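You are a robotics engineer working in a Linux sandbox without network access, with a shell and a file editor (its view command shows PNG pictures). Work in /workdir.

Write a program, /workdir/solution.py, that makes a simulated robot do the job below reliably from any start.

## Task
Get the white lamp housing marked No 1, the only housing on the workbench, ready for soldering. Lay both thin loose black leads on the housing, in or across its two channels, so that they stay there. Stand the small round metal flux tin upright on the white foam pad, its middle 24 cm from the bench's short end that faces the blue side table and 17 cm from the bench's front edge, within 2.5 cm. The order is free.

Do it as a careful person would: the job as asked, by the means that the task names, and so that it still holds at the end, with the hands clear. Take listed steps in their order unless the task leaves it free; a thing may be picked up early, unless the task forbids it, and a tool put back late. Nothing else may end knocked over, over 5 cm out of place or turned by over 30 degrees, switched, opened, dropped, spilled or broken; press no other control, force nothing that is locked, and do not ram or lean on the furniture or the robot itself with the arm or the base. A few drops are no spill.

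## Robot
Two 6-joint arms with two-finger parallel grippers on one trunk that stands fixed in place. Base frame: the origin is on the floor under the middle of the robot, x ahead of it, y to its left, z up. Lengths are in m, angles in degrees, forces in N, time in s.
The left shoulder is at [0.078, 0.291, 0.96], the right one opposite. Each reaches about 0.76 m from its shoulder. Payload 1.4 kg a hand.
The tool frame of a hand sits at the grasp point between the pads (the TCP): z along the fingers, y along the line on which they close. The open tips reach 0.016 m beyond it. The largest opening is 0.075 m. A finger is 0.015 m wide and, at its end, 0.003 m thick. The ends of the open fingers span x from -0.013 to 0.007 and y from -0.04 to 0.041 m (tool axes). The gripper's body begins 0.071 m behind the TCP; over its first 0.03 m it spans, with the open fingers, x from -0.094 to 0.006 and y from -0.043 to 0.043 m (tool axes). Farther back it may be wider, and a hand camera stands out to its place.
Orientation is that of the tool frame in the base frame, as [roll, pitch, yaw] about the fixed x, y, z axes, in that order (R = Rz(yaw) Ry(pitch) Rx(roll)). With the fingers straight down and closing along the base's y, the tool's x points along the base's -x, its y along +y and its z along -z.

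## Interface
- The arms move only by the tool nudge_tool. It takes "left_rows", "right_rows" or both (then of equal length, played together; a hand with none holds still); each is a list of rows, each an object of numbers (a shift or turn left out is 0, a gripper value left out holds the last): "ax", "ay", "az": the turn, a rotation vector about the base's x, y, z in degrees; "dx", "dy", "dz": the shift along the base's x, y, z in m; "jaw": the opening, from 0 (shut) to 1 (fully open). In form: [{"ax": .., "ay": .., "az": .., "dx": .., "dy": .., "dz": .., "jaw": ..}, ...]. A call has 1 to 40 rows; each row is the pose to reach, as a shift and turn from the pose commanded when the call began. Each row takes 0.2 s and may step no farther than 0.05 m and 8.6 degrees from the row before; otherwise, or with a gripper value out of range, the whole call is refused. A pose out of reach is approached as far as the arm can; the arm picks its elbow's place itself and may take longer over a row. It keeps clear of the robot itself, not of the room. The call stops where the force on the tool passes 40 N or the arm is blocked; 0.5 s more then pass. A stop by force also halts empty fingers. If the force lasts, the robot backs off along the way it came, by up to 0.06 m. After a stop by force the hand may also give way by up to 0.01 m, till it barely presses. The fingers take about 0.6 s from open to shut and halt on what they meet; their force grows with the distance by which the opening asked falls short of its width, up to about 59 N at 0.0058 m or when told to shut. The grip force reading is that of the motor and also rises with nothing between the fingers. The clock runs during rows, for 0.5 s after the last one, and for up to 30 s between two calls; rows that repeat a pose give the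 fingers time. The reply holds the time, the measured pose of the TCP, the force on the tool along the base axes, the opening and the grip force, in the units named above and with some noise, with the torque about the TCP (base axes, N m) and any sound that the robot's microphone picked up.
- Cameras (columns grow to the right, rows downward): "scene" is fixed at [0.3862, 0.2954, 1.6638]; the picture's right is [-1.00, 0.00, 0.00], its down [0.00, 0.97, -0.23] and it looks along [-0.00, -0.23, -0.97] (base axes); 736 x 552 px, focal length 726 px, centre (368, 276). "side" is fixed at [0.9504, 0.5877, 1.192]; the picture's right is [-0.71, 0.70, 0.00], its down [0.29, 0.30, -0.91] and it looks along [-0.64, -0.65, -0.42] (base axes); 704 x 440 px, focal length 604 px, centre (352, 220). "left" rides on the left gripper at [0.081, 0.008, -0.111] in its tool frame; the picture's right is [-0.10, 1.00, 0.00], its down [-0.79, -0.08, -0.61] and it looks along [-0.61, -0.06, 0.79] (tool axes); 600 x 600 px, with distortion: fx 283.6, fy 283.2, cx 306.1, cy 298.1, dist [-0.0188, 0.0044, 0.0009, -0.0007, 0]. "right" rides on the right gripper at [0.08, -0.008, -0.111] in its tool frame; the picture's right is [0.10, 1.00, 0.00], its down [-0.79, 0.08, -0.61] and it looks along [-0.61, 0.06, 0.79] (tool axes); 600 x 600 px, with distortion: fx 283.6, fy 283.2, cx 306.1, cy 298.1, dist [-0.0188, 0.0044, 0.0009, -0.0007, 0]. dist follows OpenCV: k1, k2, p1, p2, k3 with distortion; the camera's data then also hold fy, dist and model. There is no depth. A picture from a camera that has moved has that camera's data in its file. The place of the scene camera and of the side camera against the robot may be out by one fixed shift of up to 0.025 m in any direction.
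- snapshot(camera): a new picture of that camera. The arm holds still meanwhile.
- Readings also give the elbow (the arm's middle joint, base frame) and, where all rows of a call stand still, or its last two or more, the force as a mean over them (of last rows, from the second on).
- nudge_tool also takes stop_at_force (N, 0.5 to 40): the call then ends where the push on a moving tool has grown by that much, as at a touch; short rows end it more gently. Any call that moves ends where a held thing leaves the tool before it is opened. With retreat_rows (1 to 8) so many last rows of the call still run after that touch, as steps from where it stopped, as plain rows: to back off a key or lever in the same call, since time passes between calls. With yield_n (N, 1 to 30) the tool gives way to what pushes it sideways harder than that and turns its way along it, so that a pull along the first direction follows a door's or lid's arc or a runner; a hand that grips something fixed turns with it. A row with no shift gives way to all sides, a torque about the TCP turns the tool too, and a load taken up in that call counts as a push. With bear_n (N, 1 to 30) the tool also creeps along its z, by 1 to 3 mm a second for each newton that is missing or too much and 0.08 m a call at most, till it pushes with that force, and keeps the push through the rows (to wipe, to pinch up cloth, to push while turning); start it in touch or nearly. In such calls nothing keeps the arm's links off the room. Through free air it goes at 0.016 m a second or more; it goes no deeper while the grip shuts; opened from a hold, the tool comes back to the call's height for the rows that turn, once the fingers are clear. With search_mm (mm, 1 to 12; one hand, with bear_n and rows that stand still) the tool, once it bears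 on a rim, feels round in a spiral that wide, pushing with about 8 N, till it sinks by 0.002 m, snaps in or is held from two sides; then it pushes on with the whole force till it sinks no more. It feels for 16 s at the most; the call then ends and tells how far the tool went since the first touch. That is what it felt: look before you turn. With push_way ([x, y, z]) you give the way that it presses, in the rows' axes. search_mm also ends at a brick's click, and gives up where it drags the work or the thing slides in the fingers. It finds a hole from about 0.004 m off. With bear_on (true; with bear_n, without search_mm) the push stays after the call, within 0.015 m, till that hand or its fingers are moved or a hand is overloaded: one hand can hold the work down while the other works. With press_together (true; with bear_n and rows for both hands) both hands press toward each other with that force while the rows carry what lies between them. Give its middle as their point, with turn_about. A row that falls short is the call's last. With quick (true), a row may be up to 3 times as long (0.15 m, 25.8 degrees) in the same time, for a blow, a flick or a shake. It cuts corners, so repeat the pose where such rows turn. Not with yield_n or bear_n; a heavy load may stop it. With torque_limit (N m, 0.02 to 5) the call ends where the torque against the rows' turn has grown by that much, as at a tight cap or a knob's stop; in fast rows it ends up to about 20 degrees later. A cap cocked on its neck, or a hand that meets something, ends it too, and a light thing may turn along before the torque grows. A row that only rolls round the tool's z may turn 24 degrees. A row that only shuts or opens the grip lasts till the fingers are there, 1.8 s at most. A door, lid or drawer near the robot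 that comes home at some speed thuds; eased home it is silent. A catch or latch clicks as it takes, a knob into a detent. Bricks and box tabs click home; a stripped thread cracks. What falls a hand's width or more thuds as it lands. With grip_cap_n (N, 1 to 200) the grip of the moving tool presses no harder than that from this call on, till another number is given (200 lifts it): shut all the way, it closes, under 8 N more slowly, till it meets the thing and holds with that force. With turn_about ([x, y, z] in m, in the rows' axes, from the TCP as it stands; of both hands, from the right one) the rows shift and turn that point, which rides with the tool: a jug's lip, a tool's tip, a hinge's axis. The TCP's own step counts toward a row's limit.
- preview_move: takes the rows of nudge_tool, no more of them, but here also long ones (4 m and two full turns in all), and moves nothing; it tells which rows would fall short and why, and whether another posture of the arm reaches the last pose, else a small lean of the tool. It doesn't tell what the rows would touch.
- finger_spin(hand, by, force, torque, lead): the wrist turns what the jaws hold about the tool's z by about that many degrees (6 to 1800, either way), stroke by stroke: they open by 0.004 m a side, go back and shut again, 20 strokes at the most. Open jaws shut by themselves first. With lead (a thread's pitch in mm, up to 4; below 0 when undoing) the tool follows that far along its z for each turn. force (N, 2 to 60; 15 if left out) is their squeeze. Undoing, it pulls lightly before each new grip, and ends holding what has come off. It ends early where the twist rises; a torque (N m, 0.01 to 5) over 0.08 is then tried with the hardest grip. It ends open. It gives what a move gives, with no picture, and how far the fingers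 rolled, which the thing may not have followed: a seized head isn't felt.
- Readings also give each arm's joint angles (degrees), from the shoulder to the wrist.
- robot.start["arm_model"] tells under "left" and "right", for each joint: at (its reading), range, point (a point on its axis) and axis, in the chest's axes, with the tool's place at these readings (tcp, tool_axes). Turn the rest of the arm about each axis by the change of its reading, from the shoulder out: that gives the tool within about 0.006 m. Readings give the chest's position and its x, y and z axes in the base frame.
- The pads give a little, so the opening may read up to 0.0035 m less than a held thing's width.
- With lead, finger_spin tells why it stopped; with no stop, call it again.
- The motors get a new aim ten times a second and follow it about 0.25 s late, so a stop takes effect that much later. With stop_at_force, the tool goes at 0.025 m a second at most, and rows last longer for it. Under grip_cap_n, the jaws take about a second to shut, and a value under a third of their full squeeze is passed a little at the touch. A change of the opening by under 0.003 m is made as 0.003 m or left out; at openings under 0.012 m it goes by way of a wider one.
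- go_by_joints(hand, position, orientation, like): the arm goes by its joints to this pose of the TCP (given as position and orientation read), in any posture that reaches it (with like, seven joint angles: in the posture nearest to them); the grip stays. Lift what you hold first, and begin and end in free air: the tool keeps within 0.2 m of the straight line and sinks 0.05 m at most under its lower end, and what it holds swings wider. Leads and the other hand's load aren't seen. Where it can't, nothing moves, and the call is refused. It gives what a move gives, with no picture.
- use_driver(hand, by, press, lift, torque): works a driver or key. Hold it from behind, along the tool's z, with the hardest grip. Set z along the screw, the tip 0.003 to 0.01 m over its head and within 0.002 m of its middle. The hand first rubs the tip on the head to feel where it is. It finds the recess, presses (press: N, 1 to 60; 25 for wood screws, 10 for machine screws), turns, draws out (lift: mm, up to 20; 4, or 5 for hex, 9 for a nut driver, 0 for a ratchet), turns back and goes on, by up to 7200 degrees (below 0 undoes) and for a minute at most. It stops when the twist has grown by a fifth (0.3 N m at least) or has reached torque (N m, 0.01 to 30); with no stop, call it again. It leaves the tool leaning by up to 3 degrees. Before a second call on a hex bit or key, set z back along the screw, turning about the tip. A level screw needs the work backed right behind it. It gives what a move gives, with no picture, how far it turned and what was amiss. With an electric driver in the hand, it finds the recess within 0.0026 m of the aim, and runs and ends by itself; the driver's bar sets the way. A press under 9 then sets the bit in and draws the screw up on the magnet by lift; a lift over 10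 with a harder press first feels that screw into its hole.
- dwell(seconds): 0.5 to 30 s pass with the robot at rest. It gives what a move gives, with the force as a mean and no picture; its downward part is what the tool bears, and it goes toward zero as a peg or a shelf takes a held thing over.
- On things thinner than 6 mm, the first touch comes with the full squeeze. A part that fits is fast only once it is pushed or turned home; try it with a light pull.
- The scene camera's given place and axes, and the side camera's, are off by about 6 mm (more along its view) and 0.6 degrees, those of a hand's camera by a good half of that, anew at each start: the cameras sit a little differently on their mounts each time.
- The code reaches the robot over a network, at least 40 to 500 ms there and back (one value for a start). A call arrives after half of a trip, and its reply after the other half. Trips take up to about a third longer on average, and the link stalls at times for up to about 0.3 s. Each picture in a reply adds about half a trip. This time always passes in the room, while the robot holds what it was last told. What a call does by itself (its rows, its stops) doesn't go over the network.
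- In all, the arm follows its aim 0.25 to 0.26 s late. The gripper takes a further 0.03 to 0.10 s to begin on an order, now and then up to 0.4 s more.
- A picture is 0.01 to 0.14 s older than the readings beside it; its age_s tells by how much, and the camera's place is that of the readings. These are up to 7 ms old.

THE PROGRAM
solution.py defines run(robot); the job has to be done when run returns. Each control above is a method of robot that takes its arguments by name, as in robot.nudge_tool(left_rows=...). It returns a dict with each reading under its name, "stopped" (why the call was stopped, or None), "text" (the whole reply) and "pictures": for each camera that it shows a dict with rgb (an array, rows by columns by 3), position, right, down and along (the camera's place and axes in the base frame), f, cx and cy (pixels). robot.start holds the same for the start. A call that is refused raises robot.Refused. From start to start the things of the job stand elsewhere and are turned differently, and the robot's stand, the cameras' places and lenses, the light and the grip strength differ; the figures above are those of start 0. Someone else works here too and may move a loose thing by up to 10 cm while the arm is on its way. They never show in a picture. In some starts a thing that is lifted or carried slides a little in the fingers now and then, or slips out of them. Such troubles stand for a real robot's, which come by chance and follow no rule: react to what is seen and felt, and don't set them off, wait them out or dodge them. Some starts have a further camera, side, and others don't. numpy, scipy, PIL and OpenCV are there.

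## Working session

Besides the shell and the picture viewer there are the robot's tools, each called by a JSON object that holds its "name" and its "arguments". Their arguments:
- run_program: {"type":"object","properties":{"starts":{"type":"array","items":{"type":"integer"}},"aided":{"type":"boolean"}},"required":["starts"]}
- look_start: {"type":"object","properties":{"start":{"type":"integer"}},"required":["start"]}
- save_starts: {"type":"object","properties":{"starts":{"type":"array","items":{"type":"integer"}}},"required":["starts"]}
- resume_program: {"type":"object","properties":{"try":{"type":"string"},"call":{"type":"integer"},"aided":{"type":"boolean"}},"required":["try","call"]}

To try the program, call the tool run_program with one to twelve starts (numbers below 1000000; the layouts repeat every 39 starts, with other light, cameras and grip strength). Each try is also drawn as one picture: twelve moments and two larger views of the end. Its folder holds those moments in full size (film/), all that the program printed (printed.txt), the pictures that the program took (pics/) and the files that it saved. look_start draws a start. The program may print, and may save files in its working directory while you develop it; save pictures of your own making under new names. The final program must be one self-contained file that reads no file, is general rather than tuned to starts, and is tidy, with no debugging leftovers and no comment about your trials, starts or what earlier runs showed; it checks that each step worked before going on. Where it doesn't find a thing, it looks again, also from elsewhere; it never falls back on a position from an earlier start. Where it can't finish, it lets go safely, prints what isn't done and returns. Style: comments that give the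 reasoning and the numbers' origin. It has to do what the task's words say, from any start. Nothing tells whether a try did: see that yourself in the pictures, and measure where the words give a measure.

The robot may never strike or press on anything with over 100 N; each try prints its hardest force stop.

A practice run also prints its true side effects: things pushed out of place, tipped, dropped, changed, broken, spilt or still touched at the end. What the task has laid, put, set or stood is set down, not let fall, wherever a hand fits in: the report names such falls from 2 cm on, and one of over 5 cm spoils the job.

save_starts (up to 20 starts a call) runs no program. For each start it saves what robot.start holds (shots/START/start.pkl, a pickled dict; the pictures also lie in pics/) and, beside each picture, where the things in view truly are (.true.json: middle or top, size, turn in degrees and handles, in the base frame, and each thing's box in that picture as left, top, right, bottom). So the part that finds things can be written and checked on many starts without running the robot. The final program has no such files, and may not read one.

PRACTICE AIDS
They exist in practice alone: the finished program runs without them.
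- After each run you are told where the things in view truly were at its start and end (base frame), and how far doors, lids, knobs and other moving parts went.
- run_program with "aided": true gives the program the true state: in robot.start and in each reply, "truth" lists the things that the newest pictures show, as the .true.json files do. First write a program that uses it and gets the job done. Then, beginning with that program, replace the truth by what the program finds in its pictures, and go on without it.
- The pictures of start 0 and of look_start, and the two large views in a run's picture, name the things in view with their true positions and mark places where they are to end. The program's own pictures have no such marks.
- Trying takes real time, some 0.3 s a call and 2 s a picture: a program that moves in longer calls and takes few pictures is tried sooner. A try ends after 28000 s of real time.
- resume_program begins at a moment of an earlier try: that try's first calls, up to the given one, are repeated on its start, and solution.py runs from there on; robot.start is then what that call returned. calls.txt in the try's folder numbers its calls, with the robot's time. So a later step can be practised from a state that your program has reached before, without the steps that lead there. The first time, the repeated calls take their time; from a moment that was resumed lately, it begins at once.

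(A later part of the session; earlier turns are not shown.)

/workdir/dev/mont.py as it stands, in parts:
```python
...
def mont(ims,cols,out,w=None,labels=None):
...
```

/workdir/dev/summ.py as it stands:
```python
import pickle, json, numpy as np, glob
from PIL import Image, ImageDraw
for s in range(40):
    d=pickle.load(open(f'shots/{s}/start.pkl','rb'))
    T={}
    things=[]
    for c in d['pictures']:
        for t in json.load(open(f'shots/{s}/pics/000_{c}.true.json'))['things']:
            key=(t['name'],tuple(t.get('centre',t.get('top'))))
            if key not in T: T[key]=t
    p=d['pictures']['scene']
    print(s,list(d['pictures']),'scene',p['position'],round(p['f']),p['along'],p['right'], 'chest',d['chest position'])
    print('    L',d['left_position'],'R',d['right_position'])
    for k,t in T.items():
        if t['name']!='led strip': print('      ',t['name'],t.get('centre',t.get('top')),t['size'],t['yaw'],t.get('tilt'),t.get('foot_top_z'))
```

```bash
cd /workdir; sed -i "s/t\['size'\],t\['yaw'\]/t.get('size'),t.get('yaw')/" dev/summ.py; python3 dev/summ.py | sed -n '85,400p' | cut -c1-150
```

```text
       white foam pad [0.56, 0.21, 0.762] [0.3, 0.15] -90.0 None None
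       soldering iron switch [0.459, 0.1, 0.669] None None None None
       soldering iron plug [0.459, 0.2, 0.665] [0.034, 0.04, 0.043] -90.0 90 [0.645, 0.685]
12 ['scene', 'right', 'left', 'side'] scene [0.5481 0.0363 1.6566] 758 [-0.2108  0.0724 -0.9748] [0.3247 0.9458 0.    ] chest [-0.0, 0.0, 0.9599]
    L [0.3466, 0.1888, 0.95] R [0.2682, -0.0558, 0.9508]
       connector lead [0.497, 0.137, 0.766] [0.125, 0.057, 0.016] -145.0 0 [0.761, 0.771]
       lamp housing [0.394, 0.0, 0.786] [0.154, 0.1, 0.049] -88.0 2 [0.759, 0.813]
       connector lead [0.483, 0.237, 0.764] [0.148, 0.022, 0.006] -74.0 0 [0.762, 0.767]
       flux tin [0.532, -0.059, 0.783] [0.065, 0.065, 0.023] -70.0 0 [0.772, 0.795]
       white foam pad [0.51, 0.26, 0.762] [0.3, 0.15] -90.0 None None
       soldering iron switch [0.409, 0.15, 0.669] None None None None
13 ['scene', 'right', 'left', 'side'] scene [ 0.383  -0.1775  1.6345] 758 [ 0.0056  0.2966 -0.955 ] [ 0.9998 -0.0188  0.    ] chest [0.0, -0.0001, 0.9
    L [0.2957, 0.1539, 1.0181] R [0.3157, -0.1055, 0.9506]
       connector lead [0.54, 0.079, 0.767] [0.125, 0.057, 0.016] -152.0 0 [0.761, 0.773]
       lamp housing [0.444, -0.05, 0.786] [0.154, 0.1, 0.049] -88.0 2 [0.759, 0.813]
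       connector lead [0.573, 0.18, 0.764] [0.148, 0.022, 0.006] -137.0 0 [0.762, 0.767]
       flux tin [0.582, -0.109, 0.783] [0.065, 0.065, 0.023] -70.0 0 [0.772, 0.795]
       white foam pad [0.56, 0.21, 0.762] [0.3, 0.15] -90.0 None None
14 ['scene', 'right', 'left', 'side'] scene [0.4279 0.2527 1.673 ] 725 [ 6.000e-04 -1.877e-01 -9.822e-01] [-1.     -0.0031  0.    ] chest [0.0, -0.0, 
    L [0.3545, 0.1775, 0.9506] R [0.3252, -0.0767, 0.9504]
       connector lead [0.585, 0.147, 0.767] [0.125, 0.057, 0.016] 35.0 0 [0.761, 0.773]
       lamp housing [0.494, -0.05, 0.786] [0.154, 0.1, 0.049] -88.0 2 [0.759, 0.813]
       connector lead [0.541, 0.254, 0.764] [0.148, 0.022, 0.006] 165.0 0 [0.762, 0.767]
       flux tin [0.632, -0.109, 0.783] [0.065, 0.065, 0.023] -70.0 0 [0.772, 0.795]
       white foam pad [0.61, 0.21, 0.762] [0.3, 0.15] -90.0 None None
       soldering iron plug [0.509, 0.2, 0.665] [0.034, 0.04, 0.043] -90.0 90 [0.645, 0.685]
       soldering iron switch [0.509, 0.1, 0.669] None None None None
15 ['scene', 'right', 'left', 'side'] scene [0.669  0.3195 1.637 ] 612 [-0.2206 -0.2862 -0.9324] [-0.7921  0.6104  0.    ] chest [0.0001, 0.0, 0.9599]
    L [0.3733, 0.2756, 0.951] R [0.3201, -0.0902, 0.9509]
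       connector lead [0.53, 0.199, 0.767] [0.125, 0.057, 0.016] -57.0 0 [0.761, 0.773]
       lamp housing [0.494, 0.0, 0.786] [0.154, 0.1, 0.049] -88.0 2 [0.759, 0.813]
       connector lead [0.695, 0.222, 0.764] [0.148, 0.022, 0.006] 44.0 0 [0.762, 0.767]
       flux tin [0.632, -0.059, 0.783] [0.065, 0.065, 0.023] -70.0 0 [0.772, 0.795]
       white foam pad [0.61, 0.26, 0.762] [0.3, 0.15] -90.0 None None
       soldering iron plug [0.509, 0.25, 0.665] [0.034, 0.04, 0.043] -90.0 90 [0.645, 0.685]
16 ['scene', 'right', 'left', 'side'] scene [0.3662 0.0693 1.6815] 740 [ 0.0908  0.0107 -0.9958] [ 0.1175 -0.9931  0.    ] chest [0.0001, 0.0002, 0.96
    L [0.3417, 0.201, 0.9504] R [0.2571, -0.0938, 1.0]
       connector lead [0.545, 0.078, 0.767] [0.125, 0.057, 0.016] -1.0 0 [0.761, 0.773]
       lamp housing [0.494, -0.05, 0.786] [0.154, 0.1, 0.049] -88.0 2 [0.759, 0.813]
       connector lead [0.543, 0.143, 0.764] [0.148, 0.022, 0.006] 19.0 0 [0.762, 0.767]
       flux tin [0.632, -0.109, 0.783] [0.065, 0.065, 0.023] -70.0 0 [0.772, 0.795]
       white foam pad [0.61, 0.21, 0.762] [0.3, 0.15] -90.0 None None
       soldering iron plug [0.509, 0.2, 0.665] [0.034, 0.04, 0.043] -90.0 90 [0.645, 0.685]
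17 ['scene', 'right', 'left', 'side'] scene [0.101  0.2093 1.6826] 758 [ 0.4323 -0.1973 -0.8799] [-0.4152 -0.9097  0.    ] chest [0.0, 0.0, 0.9603]
    L [0.3082, 0.542, 0.9524] R [0.3109, -0.1196, 0.9847]
       connector lead [0.527, 0.128, 0.767] [0.125, 0.057, 0.016] 148.0 0 [0.761, 0.773]
       lamp housing [0.444, -0.05, 0.786] [0.154, 0.1, 0.049] -88.0 2 [0.759, 0.813]
       connector lead [0.638, 0.155, 0.769] [0.148, 0.022, 0.006] 105.0 0 [0.762, 0.776]
       flux tin [0.582, -0.109, 0.783] [0.065, 0.065, 0.023] -70.0 0 [0.772, 0.795]
       white foam pad [0.56, 0.21, 0.762] [0.3, 0.15] -90.0 None None
18 ['scene', 'right', 'left', 'side'] scene [0.591  0.055  1.6667] 758 [-0.2185  0.047  -0.9747] [0.2105 0.9776 0.    ] chest [0.0002, -0.0, 0.9599]
    L [0.3341, 0.2081, 0.991] R [0.2599, -0.0792, 0.9988]
       connector lead [0.551, 0.096, 0.767] [0.125, 0.057, 0.016] 20.0 0 [0.761, 0.774]
       lamp housing [0.444, -0.05, 0.786] [0.154, 0.1, 0.049] -88.0 2 [0.759, 0.813]
       connector lead [0.539, 0.205, 0.764] [0.148, 0.022, 0.006] 125.0 0 [0.762, 0.767]
       flux tin [0.582, -0.109, 0.783] [0.065, 0.065, 0.023] -70.0 0 [0.772, 0.795]
       white foam pad [0.56, 0.21, 0.762] [0.3, 0.15] -90.0 None None
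       soldering iron plug [0.459, 0.2, 0.665] [0.034, 0.04, 0.043] -90.0 90 [0.645, 0.685]
19 ['scene', 'right', 'left', 'side'] scene [0.3071 0.0071 1.6704] 661 [ 0.0719  0.0864 -0.9937] [ 0.7686 -0.6398  0.    ] chest [-0.0001, 0.0, 0.9599
    L [0.3488, 0.2933, 0.9507] R [0.3172, -0.0963, 0.972]
       connector lead [0.447, 0.258, 0.767] [0.125, 0.057, 0.016] -18.0 0 [0.761, 0.773]
       lamp housing [0.394, 0.0, 0.786] [0.154, 0.1, 0.049] -88.0 2 [0.759, 0.813]
       connector lead [0.505, 0.165, 0.764] [0.148, 0.022, 0.006] -175.0 0 [0.762, 0.767]
       flux tin [0.532, -0.059, 0.783] [0.065, 0.065, 0.023] -70.0 0 [0.772, 0.795]
       white foam pad [0.51, 0.26, 0.762] [0.3, 0.15] -90.0 None None
       soldering iron [0.576, -0.1, 0.861] [0.215, 0.026, 0.026] 52.0 8 [0.833, 0.89]
20 ['scene', 'right', 'left', 'side'] scene [0.3209 0.3536 1.7409] 758 [ 0.0625 -0.2404 -0.9687] [-0.9678 -0.2518  0.    ] chest [-0.0001, 0.0001, 0.9
    L [0.2779, 0.5714, 0.9507] R [0.2661, -0.0563, 0.9509]
       connector lead [0.549, 0.185, 0.767] [0.125, 0.057, 0.016] -167.0 0 [0.761, 0.773]
       lamp housing [0.444, 0.0, 0.786] [0.154, 0.1, 0.049] -88.0 2 [0.759, 0.813]
       connector lead [0.539, 0.286, 0.764] [0.148, 0.022, 0.006] -163.0 0 [0.762, 0.767]
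       flux tin [0.582, -0.059, 0.783] [0.065, 0.065, 0.023] -70.0 0 [0.772, 0.795]
       white foam pad [0.56, 0.26, 0.762] [0.3, 0.15] -90.0 None None
21 ['scene', 'right', 'left', 'side'] scene [0.4818 0.1118 1.6783] 592 [-0.0684 -0.1177 -0.9907] [-0.8646  0.5024  0.    ] chest [-0.0002, -0.0, 0.96]
    L [0.3611, 0.1624, 0.9512] R [0.3626, -0.1547, 0.9507]
       connector lead [0.586, 0.087, 0.767] [0.125, 0.057, 0.016] -155.0 0 [0.761, 0.773]
       lamp housing [0.444, -0.05, 0.786] [0.154, 0.1, 0.049] -88.0 2 [0.759, 0.813]
       connector lead [0.509, 0.164, 0.764] [0.148, 0.022, 0.006] -180.0 0 [0.762, 0.767]
       flux tin [0.582, -0.109, 0.783] [0.065, 0.065, 0.023] -70.0 0 [0.772, 0.795]
       white foam pad [0.56, 0.21, 0.762] [0.3, 0.15] -90.0 None None
22 ['scene', 'right', 'left', 'side'] scene [0.5316 0.1267 1.6853] 651 [-0.0258 -0.094  -0.9952] [-0.9642  0.265   0.    ] chest [-0.0001, -0.0002, 0.
    L [0.3626, 0.1582, 0.9512] R [0.323, -0.0845, 0.9504]
       connector lead [0.58, 0.117, 0.767] [0.125, 0.057, 0.016] 42.0 0 [0.761, 0.773]
       lamp housing [0.494, -0.05, 0.786] [0.154, 0.1, 0.049] -88.0 2 [0.759, 0.813]
       connector lead [0.546, 0.265, 0.764] [0.148, 0.022, 0.006] -49.0 0 [0.762, 0.767]
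       flux tin [0.632, -0.109, 0.783] [0.065, 0.065, 0.023] -70.0 0 [0.772, 0.795]
       white foam pad [0.61, 0.21, 0.762] [0.3, 0.15] -90.0 None None
       soldering iron plug [0.509, 0.2, 0.665] [0.034, 0.04, 0.043] -90.0 90 [0.645, 0.685]
23 ['scene', 'right', 'left', 'side'] scene [0.5126 0.1192 1.6848] 557 [-0.0339 -0.1807 -0.9829] [-0.9829  0.1843  0.    ] chest [-0.0001, -0.0001, 0.
    L [0.3178, 0.099, 0.9512] R [0.3135, -0.1154, 0.9505]
       connector lead [0.535, 0.031, 0.766] [0.125, 0.057, 0.016] 8.0 0 [0.76, 0.771]
       lamp housing [0.494, -0.1, 0.786] [0.154, 0.1, 0.049] -88.0 2 [0.759, 0.813]
       connector lead [0.63, 0.162, 0.764] [0.148, 0.022, 0.006] -120.0 0 [0.762, 0.767]
       flux tin [0.632, -0.159, 0.783] [0.065, 0.065, 0.023] -70.0 0 [0.772, 0.795]
       white foam pad [0.61, 0.16, 0.762] [0.3, 0.15] -90.0 None None
       soldering iron plug [0.509, 0.15, 0.665] [0.034, 0.04, 0.043] -90.0 90 [0.645, 0.685]
24 ['scene', 'right', 'left', 'side'] scene [0.4553 0.4156 1.6356] 730 [ 0.0656 -0.3141 -0.9471] [-0.9789 -0.2046  0.    ] chest [-0.0001, -0.0001, 0.
    L [0.2972, 0.1546, 0.9758] R [0.3214, -0.0944, 0.9509]
       connector lead [0.535, 0.122, 0.766] [0.125, 0.057, 0.016] 24.0 0 [0.76, 0.771]
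       lamp housing [0.494, 0.0, 0.786] [0.154, 0.1, 0.049] -88.0 2 [0.759, 0.813]
       connector lead [0.662, 0.22, 0.765] [0.148, 0.022, 0.006] -53.0 0 [0.761, 0.768]
       flux tin [0.632, -0.059, 0.783] [0.065, 0.065, 0.023] -70.0 0 [0.772, 0.795]
       white foam pad [0.61, 0.26, 0.762] [0.3, 0.15] -90.0 None None
25 ['scene', 'right', 'left', 'side'] scene [0.64   0.2285 1.6338] 688 [-0.3654 -0.1834 -0.9126] [-0.4485  0.8938  0.    ] chest [-0.0002, 0.0001, 0.9
    L [0.3804, 0.2082, 0.9505] R [0.3194, -0.0989, 0.9504]
       connector lead [0.508, 0.171, 0.767] [0.125, 0.057, 0.016] 25.0 0 [0.761, 0.773]
       lamp housing [0.394, 0.0, 0.786] [0.154, 0.1, 0.049] -88.0 2 [0.759, 0.813]
       connector lead [0.472, 0.231, 0.764] [0.148, 0.022, 0.006] 151.0 0 [0.762, 0.767]
       flux tin [0.532, -0.059, 0.783] [0.065, 0.065, 0.023] -70.0 0 [0.772, 0.795]
       white foam pad [0.51, 0.26, 0.762] [0.3, 0.15] -90.0 None None
26 ['scene', 'right', 'left', 'side'] scene [0.6297 0.177  1.6547] 653 [-0.2628 -0.1984 -0.9442] [-0.6024  0.7982  0.    ] chest [-0.0001, 0.0, 0.9601
    L [0.3318, 0.2108, 0.9493] R [0.261, -0.0767, 1.0135]
       connector lead [0.598, 0.121, 0.767] [0.125, 0.057, 0.016] -74.0 0 [0.761, 0.773]
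       lamp housing [0.444, -0.05, 0.786] [0.154, 0.1, 0.049] -88.0 2 [0.759, 0.813]
       connector lead [0.543, 0.265, 0.764] [0.148, 0.022, 0.006] 143.0 0 [0.762, 0.767]
       flux tin [0.582, -0.109, 0.783] [0.065, 0.065, 0.023] -70.0 0 [0.772, 0.795]
       white foam pad [0.56, 0.21, 0.762] [0.3, 0.15] -90.0 None None
       soldering iron plug [0.459, 0.2, 0.665] [0.034, 0.04, 0.043] -90.0 90 [0.645, 0.685]
27 ['scene', 'right', 'left', 'side'] scene [0.6543 0.1409 1.6497] 709 [-0.3363 -0.0726 -0.9389] [-0.211   0.9775  0.    ] chest [0.0001, -0.0001, 0.9
    L [0.3304, 0.2151, 0.9844] R [0.2605, -0.0798, 0.9827]
       connector lead [0.498, 0.187, 0.767] [0.125, 0.057, 0.016] -150.0 0 [0.761, 0.773]
       lamp housing [0.444, -0.05, 0.786] [0.154, 0.1, 0.049] -88.0 2 [0.759, 0.813]
       connector lead [0.531, 0.094, 0.764] [0.148, 0.022, 0.006] -161.0 0 [0.762, 0.767]
       flux tin [0.582, -0.109, 0.783] [0.065, 0.065, 0.023] -70.0 0 [0.772, 0.795]
       white foam pad [0.56, 0.21, 0.762] [0.3, 0.15] -90.0 None None
       soldering iron plug [0.459, 0.2, 0.665] [0.034, 0.04, 0.043] -90.0 90 [0.645, 0.685]
28 ['scene', 'right', 'left', 'side'] scene [ 0.5555 -0.0577  1.6474] 758 [-0.1435  0.1274 -0.9814] [0.6638 0.7479 0.    ] chest [-0.0, 0.0001, 0.9598
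    L [0.3566, 0.1732, 0.9512] R [0.3251, -0.0792, 0.9511]
       connector lead [0.504, 0.106, 0.767] [0.125, 0.057, 0.016] 156.0 0 [0.761, 0.773]
       lamp housing [0.444, -0.05, 0.786] [0.154, 0.1, 0.049] -88.0 2 [0.759, 0.813]
       connector lead [0.635, 0.182, 0.766] [0.148, 0.022, 0.006] -130.0 0 [0.761, 0.771]
       flux tin [0.582, -0.109, 0.783] [0.065, 0.065, 0.023] -70.0 0 [0.772, 0.795]
       white foam pad [0.56, 0.21, 0.762] [0.3, 0.15] -90.0 None None
29 ['scene', 'right', 'left', 'side'] scene [0.4683 0.1315 1.6859] 655 [-0.0244 -0.0482 -0.9985] [-0.8922  0.4516  0.    ] chest [0.0, 0.0001, 0.96]
    L [0.3693, 0.2646, 0.9509] R [0.3183, -0.097, 0.9504]
       connector lead [0.513, 0.117, 0.767] [0.125, 0.057, 0.016] -168.0 0 [0.761, 0.773]
       lamp housing [0.444, 0.0, 0.786] [0.154, 0.1, 0.049] -88.0 2 [0.759, 0.813]
       connector lead [0.505, 0.179, 0.764] [0.148, 0.022, 0.006] -163.0 0 [0.762, 0.767]
       flux tin [0.582, -0.059, 0.783] [0.065, 0.065, 0.023] -70.0 0 [0.772, 0.795]
       white foam pad [0.56, 0.26, 0.762] [0.3, 0.15] -90.0 None None
30 ['scene', 'right', 'left', 'side'] scene [0.4158 0.0235 1.6833] 615 [-0.0348  0.0849 -0.9958] [0.9254 0.3789 0.    ] chest [-0.0001, 0.0001, 0.9601
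    L [0.3104, 0.1227, 0.9873] R [0.3165, -0.1041, 0.9509]
       connector lead [0.571, 0.078, 0.767] [0.125, 0.057, 0.016] -154.0 0 [0.761, 0.774]
       lamp housing [0.444, -0.05, 0.786] [0.154, 0.1, 0.049] -88.0 2 [0.759, 0.813]
       connector lead [0.518, 0.175, 0.764] [0.148, 0.022, 0.006] 146.0 0 [0.762, 0.767]
       flux tin [0.582, -0.109, 0.783] [0.065, 0.065, 0.023] -70.0 0 [0.772, 0.795]
       white foam pad [0.56, 0.21, 0.762] [0.3, 0.15] -90.0 None None
31 ['scene', 'right', 'left', 'side'] scene [0.4705 0.1537 1.6852] 685 [-0.1241 -0.0704 -0.9898] [-0.4933  0.8699  0.    ] chest [-0.0001, 0.0, 0.96]
    L [0.3322, 0.2147, 0.95] R [0.3167, -0.1067, 0.9507]
       connector lead [0.52, 0.125, 0.767] [0.125, 0.057, 0.016] 13.0 0 [0.761, 0.773]
       lamp housing [0.444, 0.0, 0.786] [0.154, 0.1, 0.049] -88.0 2 [0.759, 0.813]
       connector lead [0.487, 0.277, 0.764] [0.148, 0.022, 0.006] 81.0 0 [0.762, 0.767]
       flux tin [0.582, -0.059, 0.783] [0.065, 0.065, 0.023] -70.0 0 [0.772, 0.795]
       white foam pad [0.56, 0.26, 0.762] [0.3, 0.15] -90.0 None None
32 ['scene', 'right', 'left', 'side'] scene [0.5783 0.3022 1.6445] 614 [-0.1451 -0.3041 -0.9415] [-0.9025  0.4306  0.    ] chest [0.0, 0.0001, 0.9599]
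    L [0.3472, 0.1851, 0.9499] R [0.2647, -0.0772, 1.0181]
       connector lead [0.495, 0.078, 0.767] [0.125, 0.057, 0.016] -1.0 0 [0.761, 0.773]
       lamp housing [0.444, -0.05, 0.786] [0.154, 0.1, 0.049] -88.0 2 [0.759, 0.813]
       connector lead [0.564, 0.216, 0.764] [0.148, 0.022, 0.006] 17.0 0 [0.762, 0.767]
       flux tin [0.582, -0.109, 0.783] [0.065, 0.065, 0.023] -70.0 0 [0.772, 0.795]
       white foam pad [0.56, 0.21, 0.762] [0.3, 0.15] -90.0 None None
       soldering iron plug [0.459, 0.2, 0.665] [0.034, 0.04, 0.043] -90.0 90 [0.645, 0.685]
33 ['scene', 'right', 'left', 'side'] scene [0.5397 0.1068 1.685 ] 664 [-0.1463 -0.0818 -0.9859] [-0.488   0.8729  0.    ] chest [0.0001, -0.0001, 0.9
    L [0.3279, 0.2183, 0.9498] R [0.3068, -0.1279, 0.9506]
       connector lead [0.554, 0.109, 0.767] [0.125, 0.057, 0.016] 42.0 0 [0.761, 0.773]
       lamp housing [0.494, -0.05, 0.786] [0.154, 0.1, 0.049] -88.0 2 [0.759, 0.813]
       connector lead [0.585, 0.253, 0.764] [0.148, 0.022, 0.006] 46.0 0 [0.762, 0.767]
       flux tin [0.632, -0.109, 0.783] [0.065, 0.065, 0.023] -70.0 0 [0.772, 0.795]
       white foam pad [0.61, 0.21, 0.762] [0.3, 0.15] -90.0 None None
       soldering iron plug [0.509, 0.2, 0.665] [0.034, 0.04, 0.043] -90.0 90 [0.645, 0.685]
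34 ['scene', 'right', 'left', 'side'] scene [0.4969 0.2482 1.6743] 684 [-0.0234 -0.194  -0.9807] [-0.9928  0.1199  0.    ] chest [0.0, -0.0001, 0.9599
    L [0.3429, 0.1922, 0.95] R [0.3236, -0.0824, 0.9506]
       connector lead [0.536, 0.103, 0.767] [0.125, 0.057, 0.016] 3.0 0 [0.76, 0.773]
       lamp housing [0.494, -0.05, 0.786] [0.154, 0.1, 0.049] -88.0 2 [0.759, 0.813]
       connector lead [0.606, 0.231, 0.764] [0.148, 0.022, 0.006] -172.0 0 [0.762, 0.767]
       flux tin [0.632, -0.109, 0.783] [0.065, 0.065, 0.023] -70.0 0 [0.772, 0.795]
       white foam pad [0.61, 0.21, 0.762] [0.3, 0.15] -90.0 None None
       soldering iron plug [0.509, 0.2, 0.665] [0.034, 0.04, 0.043] -90.0 90 [0.645, 0.685]
35 ['scene', 'right', 'left', 'side'] scene [0.5625 0.0395 1.6806] 747 [-0.1217  0.0231 -0.9923] [0.1865 0.9824 0.    ] chest [-0.0, -0.0, 0.9598]
    L [0.3091, 0.1234, 0.9511] R [0.3075, -0.1299, 0.9511]
       connector lead [0.631, 0.063, 0.769] [0.125, 0.057, 0.016] -1.0 0 [0.762, 0.776]
       lamp housing [0.494, -0.1, 0.786] [0.154, 0.1, 0.049] -88.0 2 [0.759, 0.813]
       connector lead [0.626, 0.206, 0.764] [0.148, 0.022, 0.006] 134.0 0 [0.762, 0.767]
       flux tin [0.632, -0.159, 0.783] [0.065, 0.065, 0.023] -70.0 0 [0.772, 0.795]
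       white foam pad [0.61, 0.16, 0.762] [0.3, 0.15] -90.0 None None
       soldering iron plug [0.509, 0.15, 0.665] [0.034, 0.04, 0.043] -90.0 90 [0.645, 0.685]
36 ['scene', 'right', 'left', 'side'] scene [0.5246 0.1926 1.674 ] 664 [-0.0647 -0.1944 -0.9788] [-0.9488  0.3158  0.    ] chest [0.0002, -0.0, 0.96]
    L [0.3111, 0.1194, 0.9727] R [0.3686, -0.1988, 0.9712]
       connector lead [0.576, 0.053, 0.767] [0.125, 0.057, 0.016] 172.0 0 [0.761, 0.773]
       lamp housing [0.494, -0.1, 0.786] [0.154, 0.1, 0.049] -88.0 2 [0.759, 0.813]
       connector lead [0.567, 0.172, 0.764] [0.148, 0.022, 0.006] 2.0 0 [0.762, 0.767]
       flux tin [0.632, -0.159, 0.783] [0.065, 0.065, 0.023] -70.0 0 [0.772, 0.795]
       white foam pad [0.61, 0.16, 0.762] [0.3, 0.15] -90.0 None None
37 ['scene', 'right', 'left', 'side'] scene [0.5312 0.1956 1.724 ] 659 [-0.1107 -0.1605 -0.9808] [-0.8232  0.5677  0.    ] chest [0.0001, -0.0001, 0.9
    L [0.2491, 0.4781, 0.9928] R [0.262, -0.0732, 0.9974]
       connector lead [0.498, 0.169, 0.767] [0.125, 0.057, 0.016] 33.0 0 [0.761, 0.773]
       lamp housing [0.444, -0.05, 0.786] [0.154, 0.1, 0.049] -88.0 2 [0.759, 0.813]
       connector lead [0.501, 0.122, 0.764] [0.148, 0.022, 0.006] 0.0 0 [0.762, 0.767]
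       flux tin [0.582, -0.109, 0.783] [0.065, 0.065, 0.023] -70.0 0 [0.772, 0.795]
       white foam pad [0.56, 0.21, 0.762] [0.3, 0.15] -90.0 None None
38 ['scene', 'right', 'left', 'side'] scene [ 0.4335 -0.0859  1.6754] 719 [ 0.0742  0.1321 -0.9885] [ 0.8717 -0.49    0.    ] chest [-0.0, -0.0, 0.959
    L [0.3058, 0.1347, 0.9736] R [0.3471, -0.1859, 0.9505]
       connector lead [0.539, 0.041, 0.767] [0.125, 0.057, 0.016] -1.0 0 [0.761, 0.773]
       lamp housing [0.494, -0.1, 0.786] [0.154, 0.1, 0.049] -88.0 2 [0.759, 0.813]
       connector lead [0.626, 0.142, 0.764] [0.148, 0.022, 0.006] -125.0 0 [0.762, 0.767]
       flux tin [0.632, -0.159, 0.783] [0.065, 0.065, 0.023] -70.0 0 [0.772, 0.795]
       white foam pad [0.61, 0.16, 0.762] [0.3, 0.15] -90.0 None None
39 ['scene', 'right', 'left', 'side'] scene [0.2467 0.1626 1.7149] 731 [ 0.1405  0.0321 -0.9896] [ 0.2229 -0.9748  0.    ] chest [0.0002, 0.0001, 0.96
    L [0.2457, 0.4813, 0.9924] R [0.2608, -0.0824, 1.0091]
       connector lead [0.565, 0.125, 0.767] [0.125, 0.057, 0.016] 47.0 0 [0.761, 0.773]
       lamp housing [0.444, -0.05, 0.786] [0.154, 0.1, 0.049] -88.0 2 [0.759, 0.813]
       connector lead [0.558, 0.222, 0.764] [0.148, 0.022, 0.006] -4.0 0 [0.762, 0.767]
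       flux tin [0.582, -0.109, 0.783] [0.065, 0.065, 0.023] -70.0 0 [0.772, 0.795]
       white foam pad [0.56, 0.21, 0.762] [0.3, 0.15] -90.0 None None
```

View /workdir/view/scene0.png

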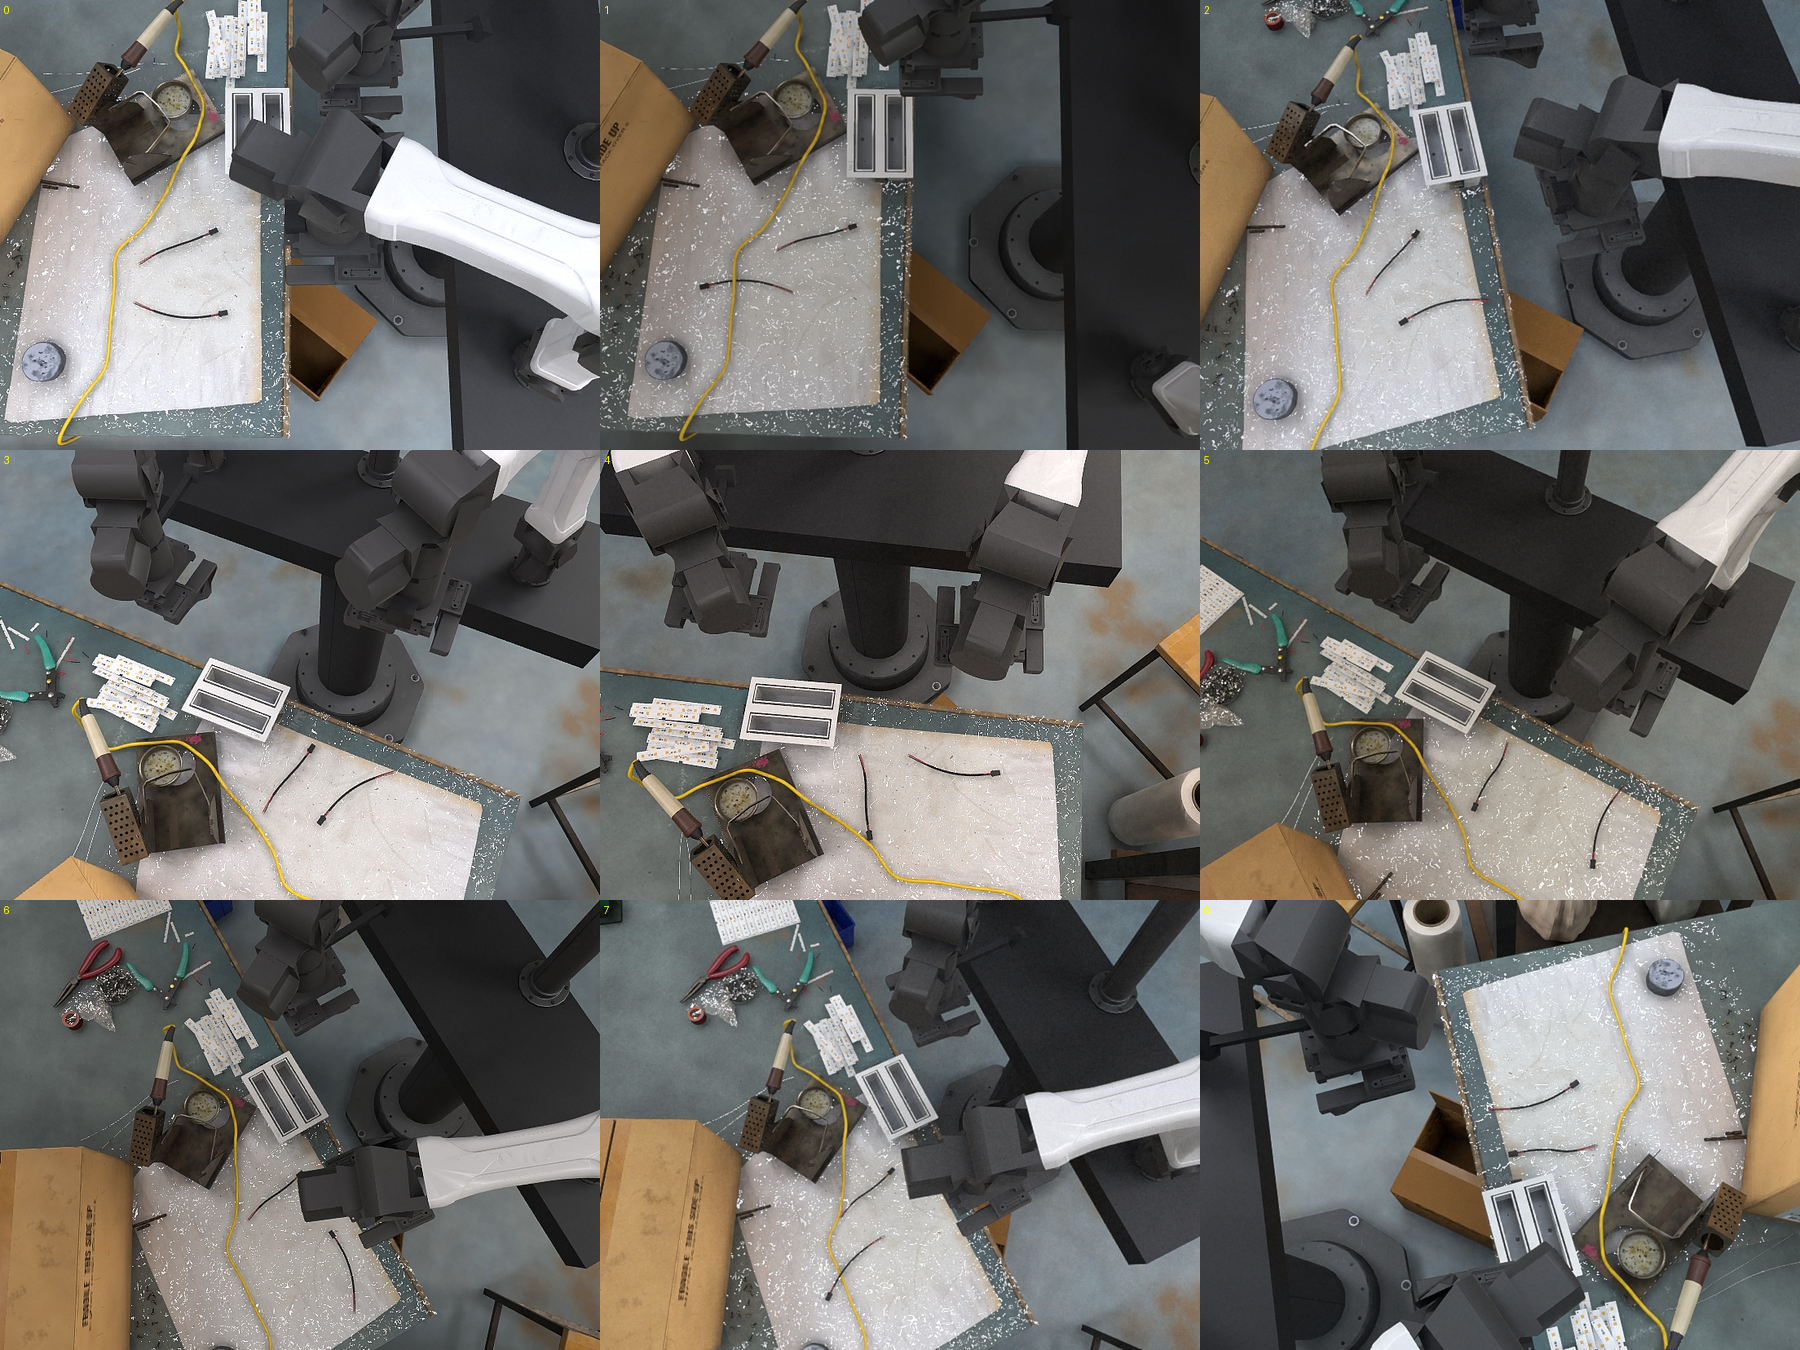

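```bash
cd /workdir; cat > dev/geo.py <<'E'
import numpy as np, cv2, pickle, json
def load(s): return pickle.load(open(f'/workdir/shots/{s}/start.pkl','rb'))
def truth(s,cams=('scene','side','left','right')):
    T={}
    for c in cams:
        try: L=json.load(open(f'/workdir/shots/{s}/pics/000_{c}.true.json'))['things']
        except FileNotFoundError: continue
        for t in L: T[(t['name'],tuple(t.get('centre',t.get('top',[]))))]=t
    return list(T.values())
def project(p,P):
    P=np.asarray(P,float); d=P-np.asarray(p['position'])
    x=d@np.asarray(p['right']); y=d@np.asarray(p['down']); z=d@np.asarray(p['along'])
    z=np.where(z>1e-4,z,np.nan)
    x=x/z;y=y/z
    if 'dist' in p:
        k1,k2,p1,p2,k3=p['dist']; r2=x*x+y*y; k=1+k1*r2+k2*r2*r2+k3*r2**3
        x,y=x*k+2*p1*x*y+p2*(r2+2*x*x), y*k+p1*(r2+2*y*y)+2*p2*x*y
    return np.stack([p['cx']+p['f']*x,p['cy']+p.get('fy',p['f'])*y],-1)
def ortho(p,z,x0,x1,y0,y1,res):
    # picture: up = +x, left = +y
    xs=np.arange(x1,x0,-res); ys=np.arange(y1,y0,-res)
    X,Y=np.meshgrid(xs,ys,indexing='ij')
    uv=np.nan_to_num(project(p,np.stack([X,Y,np.full_like(X,z)],-1)),nan=-10).astype(np.float32)
    return cv2.remap(p['rgb'],uv[...,0],uv[...,1],cv2.INTER_CUBIC)
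E
cat > dev/orth.py <<'E'
import sys; sys.path.insert(0,'dev')
from geo import *; from mont import mont; from PIL import Image
for b in (0,20):
    ims=[]
    for s in range(b,b+20):
        d=load(s); T=truth(s); h=[t for t in T if t['name']=='lamp housing'][0]['centre']
        ox,oy=h[0]-0.444,h[1]+0.05
        ims.append(Image.fromarray(ortho(d['pictures']['scene'],0.762,0.36+ox,0.80+ox,-0.2+oy,0.45+oy,0.0014)))
    mont(ims,4,f'view/orth{b}.png',labels=list(range(b,b+20)))
E
python3 dev/orth.py
```

```text
(no output)
```

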